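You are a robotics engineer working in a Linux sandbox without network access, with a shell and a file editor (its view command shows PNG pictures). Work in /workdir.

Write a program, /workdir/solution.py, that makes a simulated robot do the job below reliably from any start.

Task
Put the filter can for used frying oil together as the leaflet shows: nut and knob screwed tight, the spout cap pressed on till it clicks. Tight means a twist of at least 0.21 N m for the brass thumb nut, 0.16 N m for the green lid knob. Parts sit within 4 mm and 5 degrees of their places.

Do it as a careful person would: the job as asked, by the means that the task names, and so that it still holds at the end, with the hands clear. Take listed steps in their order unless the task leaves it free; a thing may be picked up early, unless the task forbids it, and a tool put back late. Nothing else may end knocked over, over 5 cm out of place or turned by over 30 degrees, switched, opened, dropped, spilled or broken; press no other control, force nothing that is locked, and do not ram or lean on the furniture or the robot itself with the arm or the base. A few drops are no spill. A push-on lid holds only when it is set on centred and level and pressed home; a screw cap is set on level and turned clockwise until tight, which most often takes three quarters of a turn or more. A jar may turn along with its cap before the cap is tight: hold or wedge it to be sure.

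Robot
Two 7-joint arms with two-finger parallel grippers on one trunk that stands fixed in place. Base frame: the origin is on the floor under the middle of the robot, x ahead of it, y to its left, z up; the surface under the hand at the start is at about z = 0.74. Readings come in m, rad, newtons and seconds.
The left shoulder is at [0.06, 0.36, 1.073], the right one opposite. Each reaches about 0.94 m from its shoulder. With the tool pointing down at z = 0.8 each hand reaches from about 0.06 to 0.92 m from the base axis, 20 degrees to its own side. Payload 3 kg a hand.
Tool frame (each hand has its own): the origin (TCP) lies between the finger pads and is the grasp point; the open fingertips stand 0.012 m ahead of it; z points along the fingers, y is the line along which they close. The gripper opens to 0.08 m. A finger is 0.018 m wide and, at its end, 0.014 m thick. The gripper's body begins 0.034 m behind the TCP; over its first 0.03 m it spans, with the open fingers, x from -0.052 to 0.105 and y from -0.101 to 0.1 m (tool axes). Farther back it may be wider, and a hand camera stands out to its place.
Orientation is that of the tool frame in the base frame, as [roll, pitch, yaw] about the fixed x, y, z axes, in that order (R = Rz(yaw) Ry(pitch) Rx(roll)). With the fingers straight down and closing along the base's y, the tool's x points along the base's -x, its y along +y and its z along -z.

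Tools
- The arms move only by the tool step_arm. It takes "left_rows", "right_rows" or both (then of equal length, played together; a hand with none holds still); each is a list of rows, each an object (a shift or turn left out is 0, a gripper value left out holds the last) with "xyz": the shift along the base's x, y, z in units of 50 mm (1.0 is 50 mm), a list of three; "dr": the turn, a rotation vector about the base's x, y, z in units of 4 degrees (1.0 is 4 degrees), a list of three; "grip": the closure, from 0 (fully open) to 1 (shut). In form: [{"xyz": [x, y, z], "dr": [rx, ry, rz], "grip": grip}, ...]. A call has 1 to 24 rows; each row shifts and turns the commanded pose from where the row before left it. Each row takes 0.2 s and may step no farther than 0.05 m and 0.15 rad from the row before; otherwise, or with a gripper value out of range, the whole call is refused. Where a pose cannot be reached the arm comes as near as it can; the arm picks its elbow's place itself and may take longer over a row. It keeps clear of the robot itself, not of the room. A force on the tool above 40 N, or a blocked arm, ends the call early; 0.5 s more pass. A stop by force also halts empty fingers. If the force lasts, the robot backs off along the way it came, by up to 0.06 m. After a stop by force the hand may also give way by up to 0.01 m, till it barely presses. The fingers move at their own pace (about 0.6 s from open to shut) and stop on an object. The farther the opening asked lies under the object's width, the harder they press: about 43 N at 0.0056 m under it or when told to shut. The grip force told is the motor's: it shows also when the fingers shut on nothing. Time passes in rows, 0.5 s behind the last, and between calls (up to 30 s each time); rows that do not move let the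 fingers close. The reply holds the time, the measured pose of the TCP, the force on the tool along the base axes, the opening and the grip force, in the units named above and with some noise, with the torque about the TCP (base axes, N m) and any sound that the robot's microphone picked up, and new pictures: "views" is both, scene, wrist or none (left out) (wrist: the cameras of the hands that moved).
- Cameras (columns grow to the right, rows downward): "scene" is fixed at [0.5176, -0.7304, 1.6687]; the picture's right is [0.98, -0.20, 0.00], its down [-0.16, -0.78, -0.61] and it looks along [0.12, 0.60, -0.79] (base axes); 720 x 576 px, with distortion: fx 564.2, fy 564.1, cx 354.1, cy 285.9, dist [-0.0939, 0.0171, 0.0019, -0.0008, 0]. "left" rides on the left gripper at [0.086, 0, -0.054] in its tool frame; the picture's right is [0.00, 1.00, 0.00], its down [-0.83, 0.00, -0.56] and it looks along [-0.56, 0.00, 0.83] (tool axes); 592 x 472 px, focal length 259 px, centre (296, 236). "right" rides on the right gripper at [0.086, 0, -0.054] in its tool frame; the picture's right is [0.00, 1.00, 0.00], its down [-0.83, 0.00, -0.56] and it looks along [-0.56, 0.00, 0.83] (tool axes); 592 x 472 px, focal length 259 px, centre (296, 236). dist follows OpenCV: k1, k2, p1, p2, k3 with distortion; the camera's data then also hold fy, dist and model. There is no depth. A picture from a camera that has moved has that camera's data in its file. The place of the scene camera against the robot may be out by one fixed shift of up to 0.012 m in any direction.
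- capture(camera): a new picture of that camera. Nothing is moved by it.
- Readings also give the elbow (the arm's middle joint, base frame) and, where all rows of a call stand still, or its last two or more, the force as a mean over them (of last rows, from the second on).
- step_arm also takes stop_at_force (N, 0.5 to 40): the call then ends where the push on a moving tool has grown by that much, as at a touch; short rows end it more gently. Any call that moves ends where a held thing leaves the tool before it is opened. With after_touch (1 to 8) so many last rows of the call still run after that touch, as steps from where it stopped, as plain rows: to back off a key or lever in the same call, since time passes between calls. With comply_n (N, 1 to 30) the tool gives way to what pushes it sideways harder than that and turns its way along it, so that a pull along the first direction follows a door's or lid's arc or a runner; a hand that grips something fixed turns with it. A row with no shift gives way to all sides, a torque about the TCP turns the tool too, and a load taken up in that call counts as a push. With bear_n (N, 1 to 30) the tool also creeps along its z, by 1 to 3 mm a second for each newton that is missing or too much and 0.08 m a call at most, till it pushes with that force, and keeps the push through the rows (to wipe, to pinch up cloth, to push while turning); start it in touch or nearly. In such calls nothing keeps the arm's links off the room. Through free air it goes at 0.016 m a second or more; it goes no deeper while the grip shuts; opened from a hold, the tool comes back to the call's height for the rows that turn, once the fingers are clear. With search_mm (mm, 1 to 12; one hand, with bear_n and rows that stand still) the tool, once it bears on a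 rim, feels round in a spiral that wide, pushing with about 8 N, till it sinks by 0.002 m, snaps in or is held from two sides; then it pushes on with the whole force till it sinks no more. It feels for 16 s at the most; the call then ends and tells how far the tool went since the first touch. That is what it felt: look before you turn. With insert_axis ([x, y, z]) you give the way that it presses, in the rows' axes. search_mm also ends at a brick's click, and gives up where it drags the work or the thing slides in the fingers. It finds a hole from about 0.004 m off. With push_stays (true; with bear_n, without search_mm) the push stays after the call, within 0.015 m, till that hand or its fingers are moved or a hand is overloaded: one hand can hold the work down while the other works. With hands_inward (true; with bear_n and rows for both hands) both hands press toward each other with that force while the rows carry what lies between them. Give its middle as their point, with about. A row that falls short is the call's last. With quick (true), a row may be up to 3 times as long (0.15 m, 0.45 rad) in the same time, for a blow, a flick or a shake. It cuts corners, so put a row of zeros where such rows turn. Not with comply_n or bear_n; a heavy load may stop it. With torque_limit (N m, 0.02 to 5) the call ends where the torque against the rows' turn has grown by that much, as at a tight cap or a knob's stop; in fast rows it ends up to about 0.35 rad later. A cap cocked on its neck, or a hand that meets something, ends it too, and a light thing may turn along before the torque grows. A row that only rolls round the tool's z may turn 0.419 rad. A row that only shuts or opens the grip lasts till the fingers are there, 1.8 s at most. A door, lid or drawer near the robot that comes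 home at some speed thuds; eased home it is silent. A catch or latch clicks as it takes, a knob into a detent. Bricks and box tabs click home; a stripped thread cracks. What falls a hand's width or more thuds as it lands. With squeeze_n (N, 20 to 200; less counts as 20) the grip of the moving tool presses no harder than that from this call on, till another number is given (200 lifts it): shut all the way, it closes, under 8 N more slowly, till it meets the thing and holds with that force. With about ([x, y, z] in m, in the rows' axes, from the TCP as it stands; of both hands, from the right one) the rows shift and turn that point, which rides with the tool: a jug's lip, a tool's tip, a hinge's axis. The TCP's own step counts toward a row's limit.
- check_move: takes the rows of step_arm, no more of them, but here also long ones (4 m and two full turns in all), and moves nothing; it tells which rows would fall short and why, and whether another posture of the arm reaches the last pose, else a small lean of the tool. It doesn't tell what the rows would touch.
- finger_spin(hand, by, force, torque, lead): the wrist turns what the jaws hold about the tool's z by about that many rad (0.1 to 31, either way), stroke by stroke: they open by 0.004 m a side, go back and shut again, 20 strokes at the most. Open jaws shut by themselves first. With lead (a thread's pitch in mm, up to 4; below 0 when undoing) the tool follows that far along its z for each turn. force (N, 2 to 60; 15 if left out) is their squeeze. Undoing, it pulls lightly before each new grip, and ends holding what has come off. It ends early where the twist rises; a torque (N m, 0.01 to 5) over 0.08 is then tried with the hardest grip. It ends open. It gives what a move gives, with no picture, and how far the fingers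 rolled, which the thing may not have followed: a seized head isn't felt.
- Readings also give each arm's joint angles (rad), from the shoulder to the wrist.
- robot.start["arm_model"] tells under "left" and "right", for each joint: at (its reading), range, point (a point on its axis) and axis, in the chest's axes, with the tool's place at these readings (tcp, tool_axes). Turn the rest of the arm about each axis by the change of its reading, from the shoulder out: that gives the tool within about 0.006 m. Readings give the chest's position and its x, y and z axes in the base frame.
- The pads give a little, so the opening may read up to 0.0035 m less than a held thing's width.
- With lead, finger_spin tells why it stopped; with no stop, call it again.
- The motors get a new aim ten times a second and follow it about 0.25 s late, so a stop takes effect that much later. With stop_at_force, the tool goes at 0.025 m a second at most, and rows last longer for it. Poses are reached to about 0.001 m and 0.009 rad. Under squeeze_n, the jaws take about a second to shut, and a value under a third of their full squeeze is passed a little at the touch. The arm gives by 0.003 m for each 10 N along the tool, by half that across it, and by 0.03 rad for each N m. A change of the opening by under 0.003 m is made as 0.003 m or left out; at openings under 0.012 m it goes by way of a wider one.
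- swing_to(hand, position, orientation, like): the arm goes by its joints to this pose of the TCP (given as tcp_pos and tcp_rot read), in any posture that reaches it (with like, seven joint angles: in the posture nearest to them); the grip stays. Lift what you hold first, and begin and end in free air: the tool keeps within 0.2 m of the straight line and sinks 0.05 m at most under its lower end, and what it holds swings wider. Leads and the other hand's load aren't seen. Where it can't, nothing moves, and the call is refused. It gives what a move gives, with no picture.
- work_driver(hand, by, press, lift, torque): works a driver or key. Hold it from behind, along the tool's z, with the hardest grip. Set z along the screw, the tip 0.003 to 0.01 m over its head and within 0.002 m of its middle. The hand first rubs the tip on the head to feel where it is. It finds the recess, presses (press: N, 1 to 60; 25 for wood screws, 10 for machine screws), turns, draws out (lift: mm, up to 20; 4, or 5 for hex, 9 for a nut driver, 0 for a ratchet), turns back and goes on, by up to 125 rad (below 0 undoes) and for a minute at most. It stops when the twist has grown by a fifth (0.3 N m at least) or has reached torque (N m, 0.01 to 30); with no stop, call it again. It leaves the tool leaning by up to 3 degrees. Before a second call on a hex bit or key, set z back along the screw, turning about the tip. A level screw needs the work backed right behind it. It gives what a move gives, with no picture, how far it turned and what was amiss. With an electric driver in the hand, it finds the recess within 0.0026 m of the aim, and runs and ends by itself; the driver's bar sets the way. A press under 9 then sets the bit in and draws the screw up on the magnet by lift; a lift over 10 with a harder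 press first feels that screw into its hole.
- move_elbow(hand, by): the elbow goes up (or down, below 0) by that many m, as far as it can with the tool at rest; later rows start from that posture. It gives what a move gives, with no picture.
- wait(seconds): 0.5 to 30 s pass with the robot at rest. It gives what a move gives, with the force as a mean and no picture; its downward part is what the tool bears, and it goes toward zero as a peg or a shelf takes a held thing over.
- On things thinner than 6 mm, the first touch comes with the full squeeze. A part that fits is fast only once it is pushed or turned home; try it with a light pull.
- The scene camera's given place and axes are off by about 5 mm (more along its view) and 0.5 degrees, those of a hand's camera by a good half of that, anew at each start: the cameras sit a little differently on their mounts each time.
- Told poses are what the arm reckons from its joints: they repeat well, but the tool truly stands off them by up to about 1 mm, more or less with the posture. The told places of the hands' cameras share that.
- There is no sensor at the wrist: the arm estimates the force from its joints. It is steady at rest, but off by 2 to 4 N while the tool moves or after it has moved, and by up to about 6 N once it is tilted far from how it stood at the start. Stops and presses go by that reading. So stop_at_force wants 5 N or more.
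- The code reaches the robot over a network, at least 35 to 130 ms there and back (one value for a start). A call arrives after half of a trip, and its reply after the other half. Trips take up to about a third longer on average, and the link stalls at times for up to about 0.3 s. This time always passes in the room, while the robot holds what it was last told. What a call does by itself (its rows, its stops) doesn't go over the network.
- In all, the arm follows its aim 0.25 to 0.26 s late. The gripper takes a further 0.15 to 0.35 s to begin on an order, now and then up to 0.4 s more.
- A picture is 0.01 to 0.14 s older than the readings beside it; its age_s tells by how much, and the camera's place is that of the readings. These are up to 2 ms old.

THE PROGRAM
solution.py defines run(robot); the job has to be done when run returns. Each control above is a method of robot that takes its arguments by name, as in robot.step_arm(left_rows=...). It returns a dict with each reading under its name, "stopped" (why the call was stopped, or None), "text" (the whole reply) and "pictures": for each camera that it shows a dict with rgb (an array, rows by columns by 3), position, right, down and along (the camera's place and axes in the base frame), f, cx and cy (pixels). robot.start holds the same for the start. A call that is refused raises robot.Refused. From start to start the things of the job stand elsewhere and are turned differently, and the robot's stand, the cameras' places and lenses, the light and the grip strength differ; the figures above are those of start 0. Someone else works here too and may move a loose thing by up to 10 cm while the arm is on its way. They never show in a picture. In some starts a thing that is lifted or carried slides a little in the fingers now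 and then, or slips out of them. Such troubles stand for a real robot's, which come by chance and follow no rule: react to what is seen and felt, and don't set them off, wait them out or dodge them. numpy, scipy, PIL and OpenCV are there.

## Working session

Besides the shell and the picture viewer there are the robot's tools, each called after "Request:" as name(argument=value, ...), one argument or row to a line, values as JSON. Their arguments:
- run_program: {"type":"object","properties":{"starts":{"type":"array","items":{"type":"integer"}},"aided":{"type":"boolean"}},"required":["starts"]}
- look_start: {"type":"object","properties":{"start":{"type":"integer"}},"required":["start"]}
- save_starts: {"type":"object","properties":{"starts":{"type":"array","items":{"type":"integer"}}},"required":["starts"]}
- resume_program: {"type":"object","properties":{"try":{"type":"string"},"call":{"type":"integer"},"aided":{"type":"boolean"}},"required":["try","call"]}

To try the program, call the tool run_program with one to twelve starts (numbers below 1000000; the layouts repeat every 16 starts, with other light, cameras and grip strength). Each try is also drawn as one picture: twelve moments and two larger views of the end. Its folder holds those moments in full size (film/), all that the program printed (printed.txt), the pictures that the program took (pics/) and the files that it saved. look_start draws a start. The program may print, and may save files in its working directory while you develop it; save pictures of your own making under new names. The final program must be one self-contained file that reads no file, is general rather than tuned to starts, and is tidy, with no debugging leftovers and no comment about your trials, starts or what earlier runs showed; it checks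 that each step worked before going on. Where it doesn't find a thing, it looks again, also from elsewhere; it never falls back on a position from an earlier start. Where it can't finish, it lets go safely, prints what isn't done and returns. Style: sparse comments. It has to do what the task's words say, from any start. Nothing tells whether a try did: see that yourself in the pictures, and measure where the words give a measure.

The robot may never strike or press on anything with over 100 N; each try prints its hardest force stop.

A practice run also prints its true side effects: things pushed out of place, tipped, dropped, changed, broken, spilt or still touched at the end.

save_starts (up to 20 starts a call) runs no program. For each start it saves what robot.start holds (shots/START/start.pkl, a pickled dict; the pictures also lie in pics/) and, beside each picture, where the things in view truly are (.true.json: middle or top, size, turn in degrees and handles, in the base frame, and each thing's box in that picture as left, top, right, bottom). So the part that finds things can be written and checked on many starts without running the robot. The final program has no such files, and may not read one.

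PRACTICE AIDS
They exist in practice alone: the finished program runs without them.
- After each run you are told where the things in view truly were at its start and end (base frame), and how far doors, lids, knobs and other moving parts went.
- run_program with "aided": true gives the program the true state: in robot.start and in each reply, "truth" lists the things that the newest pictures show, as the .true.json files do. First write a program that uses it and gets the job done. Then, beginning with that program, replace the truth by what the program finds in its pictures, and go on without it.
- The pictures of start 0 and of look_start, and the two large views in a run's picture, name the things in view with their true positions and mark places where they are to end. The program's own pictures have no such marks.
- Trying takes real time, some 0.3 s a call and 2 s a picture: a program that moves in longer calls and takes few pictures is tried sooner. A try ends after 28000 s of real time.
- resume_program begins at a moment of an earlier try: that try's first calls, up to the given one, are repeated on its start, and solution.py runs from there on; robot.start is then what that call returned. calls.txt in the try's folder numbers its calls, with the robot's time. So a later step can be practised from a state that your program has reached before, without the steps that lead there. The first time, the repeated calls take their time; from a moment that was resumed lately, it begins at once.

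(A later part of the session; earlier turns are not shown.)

Request:
run_program(
  starts=[112,113,114,115,116,117,118,119,120,121,122,123],
  aided=false,
)

```text
start 112: the program ran to its end; ended at 1379 s after 709 calls; force stops 0; side effects: none; picture: runs/049_start112/film.png
truly, at the start (base frame, m): cream oil can middle [0.743, -0.071, 0.795], turned -77.0 degrees; filter bowl middle [0.904, 0.17, 0.788], turned -109.0 degrees; filter cartridge middle [0.54, -0.184, 0.754], turned -167.0 degrees; mesh sieve middle [0.819, -0.338, 0.761], turned 89.0 degrees; oil can lid middle [0.594, 0.2, 0.764], turned 18.0 degrees; brass thumb nut middle [0.621, -0.39, 0.757], turned 89.0 degrees; green lid knob middle [0.489, -0.324, 0.755], turned 9.0 degrees; spout cap middle [0.883, -0.121, 0.749], turned 72.0 degrees; green drying board middle [0.76, 0.162, 0.744], turned -90.0 degrees; purple drying board middle [0.741, -0.337, 0.744], turned -91.0 degrees
truly, at the end (base frame, m): cream oil can middle [0.677, -0.009, 0.795], turned -78.0 degrees; filter bowl middle [0.677, -0.009, 0.86], turned 46.0 degrees; mesh sieve middle [0.677, -0.008, 0.889], turned 72.0 degrees; oil can lid middle [0.677, -0.008, 0.914], turned 34.0 degrees; green lid knob middle [0.677, -0.008, 0.937], turned 152.0 degrees; spout cap middle [0.654, 0.095, 0.845], turned 46.0 degrees; purple drying board middle [0.741, -0.337, 0.744], turned -91.0 degrees
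sieve: the sieve slipped out of the fingers
cap: the can had to be moved for the cap
The can is put together.

start 113: the program ran to its end; ended at 1237 s after 590 calls; force stops 0; side effects: none; picture: runs/049_start113/film.png
truly, at the start (base frame, m): cream oil can middle [0.664, 0.017, 0.795], turned -87.0 degrees; filter bowl middle [0.754, 0.272, 0.788], turned 95.0 degrees; filter cartridge middle [0.486, -0.157, 0.759], turned 34.0 degrees; mesh sieve middle [0.731, -0.246, 0.761], turned 87.0 degrees; oil can lid middle [0.46, 0.267, 0.764], turned -162.0 degrees; brass thumb nut middle [0.531, -0.292, 0.757], turned 87.0 degrees; green lid knob middle [0.622, -0.243, 0.763], turned -51.0 degrees; spout cap middle [0.792, -0.019, 0.749], turned 157.0 degrees; purple drying board middle [0.653, -0.242, 0.744], turned -93.0 degrees; green drying board middle [0.63, 0.268, 0.744], turned -95.0 degrees
truly, at the end (base frame, m): cream oil can middle [0.631, -0.07, 0.795], turned -89.0 degrees; filter bowl middle [0.632, -0.068, 0.86], turned -44.0 degrees; mesh sieve middle [0.632, -0.068, 0.889], turned 65.0 degrees; oil can lid middle [0.631, -0.069, 0.914], turned 11.0 degrees; green lid knob middle [0.631, -0.069, 0.937], turned -30.0 degrees; spout cap middle [0.629, 0.036, 0.845], turned -4.0 degrees; green drying board middle [0.63, 0.268, 0.744], turned -95.0 degrees; purple drying board middle [0.653, -0.242, 0.744], turned -93.0 degrees
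cap: the can had to be moved for the cap
The can is put together.

start 114: the program ran to its end; ended at 1327 s after 661 calls; force stops 0; side effects: none; picture: runs/049_start114/film.png
truly, at the start (base frame, m): cream oil can middle [0.669, -0.076, 0.795], turned -85.0 degrees; filter bowl middle [0.759, 0.202, 0.788], turned -112.0 degrees; filter cartridge middle [0.439, -0.206, 0.754], turned 158.0 degrees; mesh sieve middle [0.716, -0.453, 0.76], turned -121.0 degrees; oil can lid middle [0.531, 0.16, 0.766], turned -167.0 degrees; brass thumb nut middle [0.527, -0.391, 0.757], turned 89.0 degrees; green lid knob middle [0.5, -0.461, 0.755], turned -8.0 degrees; spout cap middle [0.565, -0.226, 0.751], turned -9.0 degrees; green drying board middle [0.674, 0.154, 0.744], turned -89.0 degrees; purple drying board middle [0.649, -0.339, 0.744], turned -91.0 degrees; whiting steak middle [0.892, 0.359, 0.757], turned -84.0 degrees
truly, at the end (base frame, m): cream oil can middle [0.736, -0.075, 0.795], turned -88.0 degrees; filter bowl middle [0.736, -0.073, 0.86], turned 88.0 degrees; mesh sieve middle [0.735, -0.073, 0.889], turned -61.0 degrees; oil can lid middle [0.735, -0.073, 0.914], turned 19.0 degrees; green lid knob middle [0.735, -0.073, 0.937], turned -177.0 degrees; spout cap middle [0.733, 0.031, 0.845], turned -32.0 degrees; purple drying board middle [0.649, -0.339, 0.744], turned -91.0 degrees; filter can leaflet middle [0.927, -0.367, 0.873], turned -89.0 degrees
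cap: the can had to be moved for the cap
The can is put together.

start 115: the program ran to its end; ended at 1111 s after 582 calls; force stops 0; side effects: none; picture: runs/049_start115/film.png
truly, at the start (base frame, m): cream oil can middle [0.7, -0.028, 0.795], turned -90.0 degrees; filter bowl middle [0.843, 0.247, 0.788], turned -105.0 degrees; filter cartridge middle [0.536, -0.258, 0.759], turned 85.0 degrees; mesh sieve middle [0.782, -0.267, 0.761], turned 94.0 degrees; oil can lid middle [0.653, 0.256, 0.766], turned 33.0 degrees; brass thumb nut middle [0.588, -0.335, 0.757], turned 94.0 degrees; green lid knob middle [0.644, -0.199, 0.763], turned -156.0 degrees; spout cap middle [0.507, -0.143, 0.749], turned -165.0 degrees; green drying board middle [0.711, 0.198, 0.744], turned -91.0 degrees; purple drying board middle [0.704, -0.272, 0.744], turned -86.0 degrees
truly, at the end (base frame, m): cream oil can middle [0.703, -0.027, 0.795], turned -90.0 degrees; filter bowl middle [0.705, -0.026, 0.86], turned 106.0 degrees; mesh sieve middle [0.704, -0.026, 0.889], turned 163.0 degrees; oil can lid middle [0.703, -0.026, 0.914], turned -1.0 degrees; green lid knob middle [0.703, -0.026, 0.937], turned -131.0 degrees; spout cap middle [0.703, 0.079, 0.845], turned -135.0 degrees; purple drying board middle [0.704, -0.272, 0.744], turned -86.0 degrees
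sieve: the sieve slipped out of the fingers
The can is put together.

start 116: the program ran to its end; ended at 1087 s after 551 calls; force stops 0; side effects: none; picture: runs/049_start116/film.png
truly, at the start (base frame, m): cream oil can middle [0.661, -0.034, 0.795], turned -87.0 degrees; filter bowl middle [0.773, 0.249, 0.788], turned 44.0 degrees; filter cartridge middle [0.494, -0.078, 0.754], turned 89.0 degrees; mesh sieve middle [0.73, -0.366, 0.761], turned 3.0 degrees; oil can lid middle [0.52, 0.208, 0.766], turned 164.0 degrees; brass thumb nut middle [0.535, -0.333, 0.757], turned 90.0 degrees; green lid knob middle [0.577, -0.451, 0.755], turned 129.0 degrees; spout cap middle [0.564, -0.1, 0.749], turned -159.0 degrees; purple drying board middle [0.655, -0.278, 0.744], turned -90.0 degrees; green drying board middle [0.626, 0.215, 0.744], turned -89.0 degrees
truly, at the end (base frame, m): cream oil can middle [0.664, -0.031, 0.795], turned -88.0 degrees; filter bowl middle [0.666, -0.03, 0.86], turned -165.0 degrees; mesh sieve middle [0.665, -0.03, 0.889], turned 37.0 degrees; oil can lid middle [0.665, -0.03, 0.914], turned 19.0 degrees; green lid knob middle [0.665, -0.03, 0.937], turned -150.0 degrees; spout cap middle [0.661, 0.075, 0.845], turned 96.0 degrees; purple drying board middle [0.655, -0.278, 0.744], turned -90.0 degrees; green drying board middle [0.626, 0.215, 0.744], turned -89.0 degrees; filter can leaflet middle [0.924, -0.316, 0.873], turned -92.0 degrees
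nut: the nut is not where it was
The can is put together.

start 117: the program ran to its end; ended at 1317 s after 650 calls; force stops 0; side effects: none; picture: runs/049_start117/film.png
truly, at the start (base frame, m): cream oil can middle [0.65, -0.028, 0.795], turned -90.0 degrees; filter bowl middle [0.768, 0.275, 0.788], turned 167.0 degrees; filter cartridge middle [0.503, 0.05, 0.754], turned -134.0 degrees; mesh sieve middle [0.733, -0.278, 0.761], turned 90.0 degrees; oil can lid middle [0.832, 0.031, 0.758], turned -67.0 degrees; brass thumb nut middle [0.535, -0.333, 0.757], turned 90.0 degrees; green lid knob middle [0.609, -0.396, 0.755], turned -140.0 degrees; spout cap middle [0.772, -0.15, 0.749], turned 172.0 degrees; green drying board middle [0.655, 0.212, 0.744], turned -90.0 degrees; purple drying board middle [0.655, -0.278, 0.744], turned -90.0 degrees
truly, at the end (base frame, m): cream oil can middle [0.653, 0.001, 0.795], turned -91.0 degrees; filter bowl middle [0.654, 0.001, 0.86], turned -55.0 degrees; mesh sieve middle [0.653, 0.003, 0.889], turned 103.0 degrees; oil can lid middle [0.653, 0.003, 0.914], turned -173.0 degrees; green lid knob middle [0.653, 0.003, 0.937], turned -142.0 degrees; spout cap middle [0.656, 0.108, 0.845], turned 82.0 degrees; purple drying board middle [0.655, -0.278, 0.744], turned -90.0 degrees; green drying board middle [0.655, 0.212, 0.744], turned -90.0 degrees
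cap: the can had to be moved for the cap
The can is put together.

start 118: the program ran to its end; ended at 1088 s after 532 calls; force stops 0; side effects: none; picture: runs/049_start118/film.png
truly, at the start (base frame, m): cream oil can middle [0.707, 0.076, 0.795], turned -90.0 degrees; filter bowl middle [0.838, 0.295, 0.788], turned 173.0 degrees; filter cartridge middle [0.415, -0.203, 0.754], turned -138.0 degrees; mesh sieve middle [0.757, -0.266, 0.761], turned 0.0 degrees; oil can lid middle [0.554, 0.215, 0.763], turned -88.0 degrees; brass thumb nut middle [0.585, -0.233, 0.757], turned 90.0 degrees; green lid knob middle [0.736, -0.146, 0.763], turned -145.0 degrees; spout cap middle [0.542, 0.029, 0.749], turned -106.0 degrees; green drying board middle [0.711, 0.319, 0.744], turned -92.0 degrees; purple drying board middle [0.705, -0.178, 0.744], turned -90.0 degrees
truly, at the end (base frame, m): cream oil can middle [0.71, 0.076, 0.795], turned -89.0 degrees; filter bowl middle [0.712, 0.078, 0.86], turned -18.0 degrees; mesh sieve middle [0.71, 0.077, 0.889], turned -38.0 degrees; oil can lid middle [0.71, 0.077, 0.914], turned 40.0 degrees; green lid knob middle [0.71, 0.077, 0.937], turned 145.0 degrees; spout cap middle [0.708, 0.182, 0.845], turned -40.0 degrees; green drying board middle [0.711, 0.319, 0.744], turned -92.0 degrees
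cap: the cap is not where it was
The can is put together.

start 119: the program ran to its end; ended at 1026 s after 535 calls; force stops 0; side effects: none; picture: runs/049_start119/film.png
truly, at the start (base frame, m): cream oil can middle [0.725, 0.01, 0.795], turned -92.0 degrees; filter bowl middle [0.832, 0.317, 0.788], turned -143.0 degrees; filter cartridge middle [0.869, -0.121, 0.759], turned -172.0 degrees; mesh sieve middle [0.814, -0.308, 0.761], turned -128.0 degrees; oil can lid middle [0.596, 0.284, 0.766], turned -122.0 degrees; brass thumb nut middle [0.63, -0.284, 0.757], turned 87.0 degrees; green lid knob middle [0.439, -0.132, 0.755], turned -78.0 degrees; spout cap middle [0.51, -0.101, 0.749], turned -146.0 degrees; purple drying board middle [0.752, -0.235, 0.744], turned -93.0 degrees; green drying board middle [0.752, 0.265, 0.744], turned -94.0 degrees
truly, at the end (base frame, m): cream oil can middle [0.726, 0.01, 0.795], turned -93.0 degrees; filter bowl middle [0.725, 0.011, 0.86], turned 47.0 degrees; mesh sieve middle [0.726, 0.011, 0.889], turned -131.0 degrees; oil can lid middle [0.726, 0.011, 0.914], turned 52.0 degrees; green lid knob middle [0.726, 0.011, 0.937], turned -43.0 degrees; spout cap middle [0.731, 0.116, 0.845], turned -101.0 degrees; green drying board middle [0.752, 0.265, 0.744], turned -94.0 degrees
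The can is put together.

start 120: the program ran to its end; ended at 1309 s after 688 calls; force stops 0; side effects: none; picture: runs/049_start120/film.png
truly, at the start (base frame, m): cream oil can middle [0.698, 0.017, 0.795], turned -91.0 degrees; filter bowl middle [0.867, 0.077, 0.78], turned -147.0 degrees; filter cartridge middle [0.575, -0.17, 0.762], turned -2.0 degrees; mesh sieve middle [0.742, -0.22, 0.761], turned 79.0 degrees; oil can lid middle [0.712, 0.36, 0.766], turned 83.0 degrees; brass thumb nut middle [0.585, -0.283, 0.757], turned 90.0 degrees; green lid knob middle [0.472, -0.087, 0.755], turned 16.0 degrees; spout cap middle [0.522, -0.318, 0.749], turned -153.0 degrees; purple drying board middle [0.705, -0.228, 0.744], turned -90.0 degrees; green drying board middle [0.714, 0.269, 0.744], turned -90.0 degrees
truly, at the end (base frame, m): cream oil can middle [0.7, 0.017, 0.795], turned -90.0 degrees; filter bowl middle [0.701, 0.018, 0.86], turned 143.0 degrees; mesh sieve middle [0.701, 0.018, 0.889], turned 70.0 degrees; oil can lid middle [0.701, 0.019, 0.914], turned -4.0 degrees; green lid knob middle [0.701, 0.019, 0.937], turned 71.0 degrees; spout cap middle [0.701, 0.123, 0.845], turned -48.0 degrees; green drying board middle [0.714, 0.269, 0.744], turned -90.0 degrees; purple drying board middle [0.705, -0.228, 0.744], turned -90.0 degrees
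bowl: the bowl slipped out of the fingers
lid: the lid slipped out of the fingers
lid: the fingers met something on their way to the lid
The can is put together.

start 121: the program ran to its end; ended at 1583 s after 783 calls; force stops 0; side effects: none; picture: runs/049_start121/film.png
truly, at the start (base frame, m): cream oil can middle [0.65, -0.013, 0.795], turned -87.0 degrees; filter bowl middle [0.683, 0.314, 0.788], turned 26.0 degrees; filter cartridge middle [0.791, -0.014, 0.754], turned 20.0 degrees; mesh sieve middle [0.727, -0.343, 0.761], turned 3.0 degrees; oil can lid middle [0.495, 0.158, 0.763], turned -90.0 degrees; brass thumb nut middle [0.517, -0.341, 0.757], turned 96.0 degrees; green lid knob middle [0.511, -0.286, 0.763], turned -105.0 degrees; spout cap middle [0.761, -0.083, 0.749], turned 163.0 degrees; green drying board middle [0.67, 0.236, 0.744], turned -82.0 degrees; purple drying board middle [0.631, -0.274, 0.744], turned -84.0 degrees
truly, at the end (base frame, m): cream oil can middle [0.625, 0.015, 0.795], turned -91.0 degrees; filter bowl middle [0.626, 0.015, 0.86], turned 104.0 degrees; mesh sieve middle [0.625, 0.016, 0.889], turned 25.0 degrees; oil can lid middle [0.625, 0.017, 0.914], turned 101.0 degrees; green lid knob middle [0.625, 0.017, 0.937], turned -20.0 degrees; spout cap middle [0.626, 0.121, 0.845], turned -138.0 degrees; purple drying board middle [0.631, -0.274, 0.744], turned -84.0 degrees; green drying board middle [0.67, 0.236, 0.744], turned -83.0 degrees
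cartridge: the can had to be moved for the cartridge
cap: the can had to be moved for the cap
The can is put together.

start 122: the program ran to its end; ended at 1050 s after 523 calls; force stops 0; side effects: none; picture: runs/049_start122/film.png
truly, at the start (base frame, m): cream oil can middle [0.652, 0.033, 0.795], turned -91.0 degrees; filter bowl middle [0.821, 0.322, 0.786], turned -131.0 degrees; filter cartridge middle [0.446, -0.145, 0.754], turned 98.0 degrees; mesh sieve middle [0.737, -0.224, 0.761], turned 91.0 degrees; oil can lid middle [0.471, 0.267, 0.764], turned -162.0 degrees; brass thumb nut middle [0.54, -0.283, 0.757], turned 91.0 degrees; green lid knob middle [0.701, -0.342, 0.755], turned -78.0 degrees; spout cap middle [0.527, 0.126, 0.749], turned -173.0 degrees; purple drying board middle [0.659, -0.226, 0.744], turned -89.0 degrees; green drying board middle [0.655, 0.262, 0.744], turned -90.0 degrees; filter can leaflet middle [0.93, -0.248, 0.873], turned -90.0 degrees
truly, at the end (base frame, m): cream oil can middle [0.655, 0.034, 0.795], turned -92.0 degrees; filter bowl middle [0.656, 0.036, 0.86], turned 88.0 degrees; mesh sieve middle [0.655, 0.035, 0.889], turned 87.0 degrees; oil can lid middle [0.654, 0.035, 0.914], turned 26.0 degrees; green lid knob middle [0.654, 0.035, 0.937], turned 150.0 degrees; spout cap middle [0.659, 0.141, 0.845], turned -172.0 degrees; green drying board middle [0.655, 0.262, 0.744], turned -90.0 degrees; purple drying board middle [0.659, -0.226, 0.744], turned -89.0 degrees
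The can is put together.

start 123: the program ran to its end; ended at 1109 s after 576 calls; force stops 0; side effects: none; picture: runs/049_start123/film.png
truly, at the start (base frame, m): cream oil can middle [0.648, -0.069, 0.795], turned -89.0 degrees; filter bowl middle [0.752, 0.233, 0.788], turned -30.0 degrees; filter cartridge middle [0.787, -0.023, 0.754], turned -105.0 degrees; mesh sieve middle [0.696, -0.291, 0.761], turned -179.0 degrees; oil can lid middle [0.481, 0.095, 0.763], turned -22.0 degrees; brass thumb nut middle [0.528, -0.386, 0.757], turned 91.0 degrees; green lid knob middle [0.45, -0.194, 0.755], turned 3.0 degrees; spout cap middle [0.529, -0.041, 0.749], turned -5.0 degrees; purple drying board middle [0.647, -0.33, 0.744], turned -89.0 degrees; green drying board middle [0.647, 0.168, 0.744], turned -83.0 degrees
truly, at the end (base frame, m): cream oil can middle [0.652, -0.069, 0.795], turned -89.0 degrees; filter bowl middle [0.653, -0.07, 0.86], turned 55.0 degrees; mesh sieve middle [0.653, -0.069, 0.889], turned 64.0 degrees; oil can lid middle [0.652, -0.069, 0.914], turned -83.0 degrees; green lid knob middle [0.652, -0.069, 0.937], turned 54.0 degrees; spout cap middle [0.651, 0.037, 0.845], turned -111.0 degrees; purple drying board middle [0.647, -0.33, 0.744], turned -89.0 degrees; filter can leaflet middle [0.93, -0.348, 0.873], turned -90.0 degrees
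The can is put together.
```

```bash
cd /workdir; cat > w/ends.py <<'E'
import cv2,glob,os,sys,numpy as np
ims=[]
for r in sorted(glob.glob(f'/workdir/runs/{sys.argv[1]}_*')):
    fs=sorted(glob.glob(r+'/pics/*.png'),key=lambda f:int(os.path.basename(f).split('_')[0]))
    im=cv2.imread(fs[-2])[60:420,90:500].copy(); cv2.putText(im,r.split('start')[1],(5,25),0,.8,(0,255,255),2); ims.append(im)
while len(ims)%4: ims.append(ims[0]*0)
cv2.imwrite('/workdir/w/a.png',np.vstack([np.hstack(ims[i:i+4]) for i in range(0,len(ims),4)]))
E
python w/ends.py 049; ls runs/049_start112
```

```text
calls.txt
film
film.png
pics
printed.txt
solution.py
```

View /workdir/w/a.png

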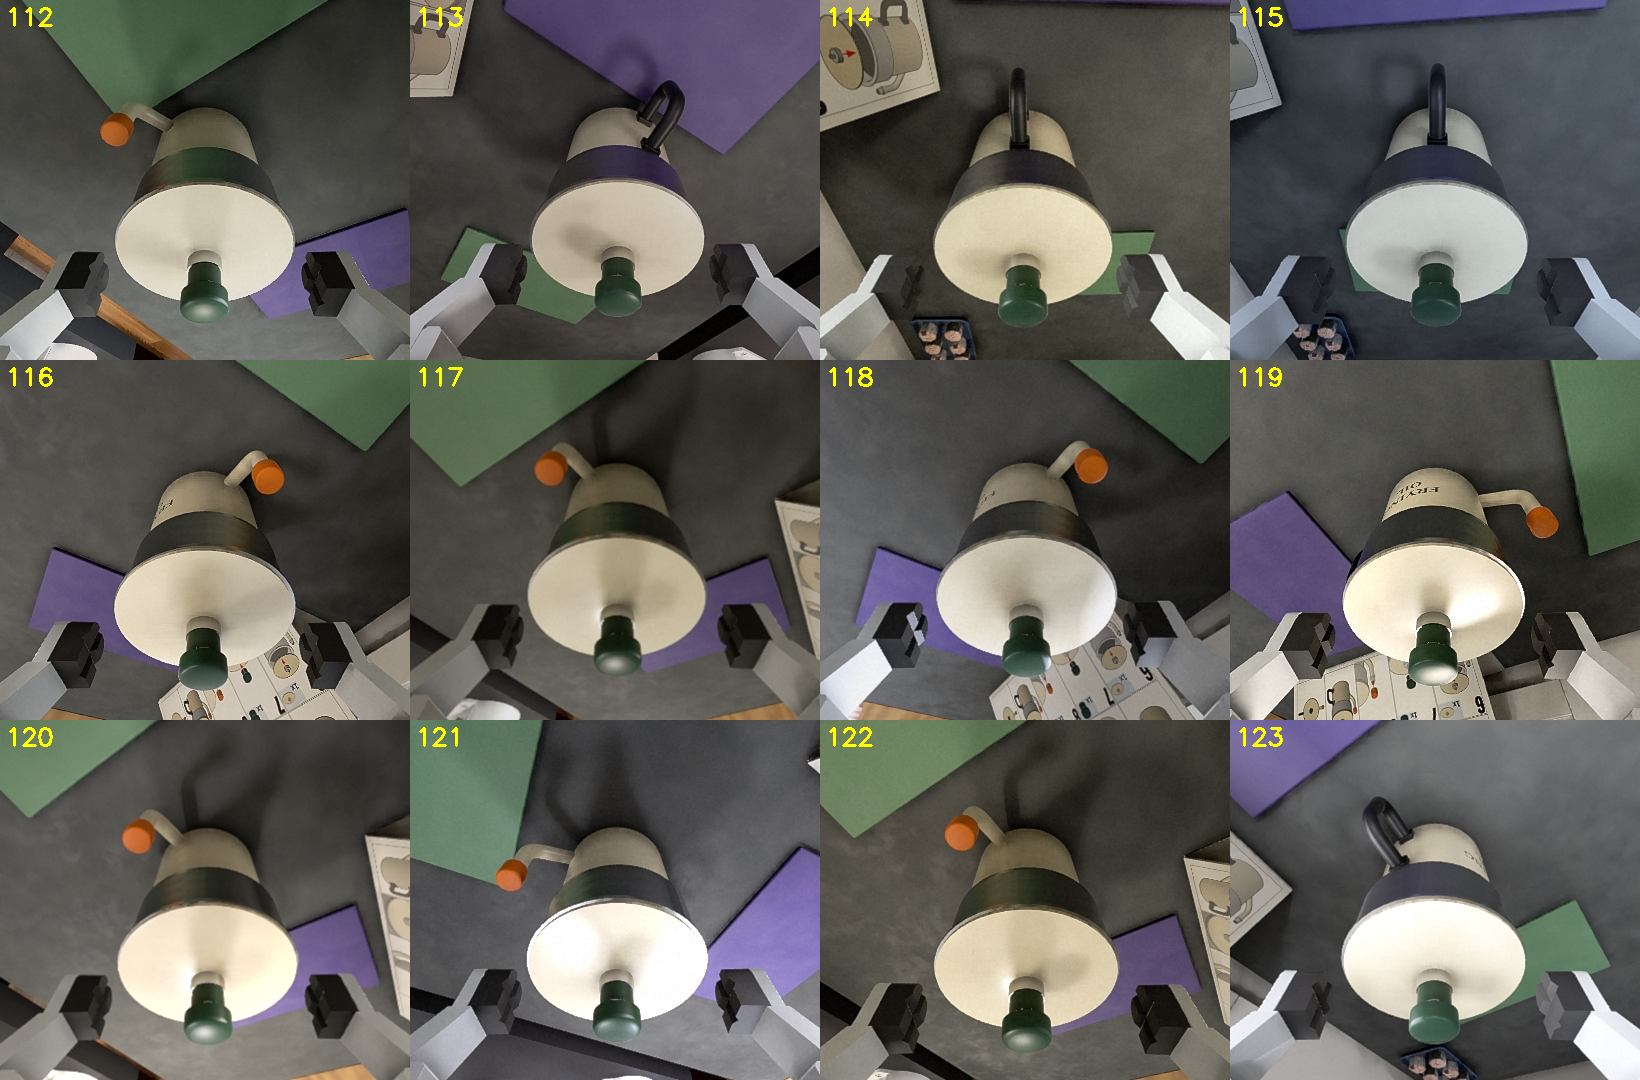

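```bash
cd /workdir && ls src w && wc -l src/*.py solution.py && cmp solution.py w/final_b.py && echo same
```

```text
src:
a_base.py
b_parts.py
c_camera.py
d_fit.py
e_find.py
f_arm.py
g_scene.py
h_plan.py
i_job.py

w:
a.png
a1.py
a2.py
a3.py
a4.py
b.png
build.py
bundle.pkl
bundle.py
cal1.py
cal4L.npy
cal4R.npy
collect.py
dbg.py
debug.py
e.py
e1.py
e2.py
e3.py
ed.py
edges.png
edges.py
el.py
el2.py
ends.py
final_a.py
final_b.py
fing.pkl
fing2.py
fingfit.py
fz.py
g_new.py
geo.py
lib0.py
loads.py
m2a0.txt
m2a1.txt
m2b0.txt
m2b1.txt
mc.py
mc0.txt
mc1.txt
mc2.py
mc3.py
mc4.py
mc_a.txt
mc_b.txt
mont.py
o0.txt
o1.txt
off.py
ov1.py
ov2.py
ov3.py
ov4.py
p1.txt
paper.pkl
pics.py
plantest.py
poses.pkl
pt2.py
resume.py
sc0.png
sc1.png
sc2.png
sc3.png
scenes.pkl
scenes.py
slips.py
src_ctx10a
src_ctx10b
src_ctx11a
src_ctx3
src_ctx4
src_ctx5
src_ctx7a
src_ctx8a
src_ctx9a
t.py
t1.py
t10.py
t105.py
t11.py
t2.py
t3.py
t4.py
t5.py
t6.py
t7.py
t8.py
t9.py
tr.py
x.py
    99 src/a_base.py
   102 src/b_parts.py
   215 src/c_camera.py
    63 src/d_fit.py
   255 src/e_find.py
   153 src/f_arm.py
   183 src/g_scene.py
   268 src/h_plan.py
   626 src/i_job.py
  1980 solution.py
  3944 total
same
```

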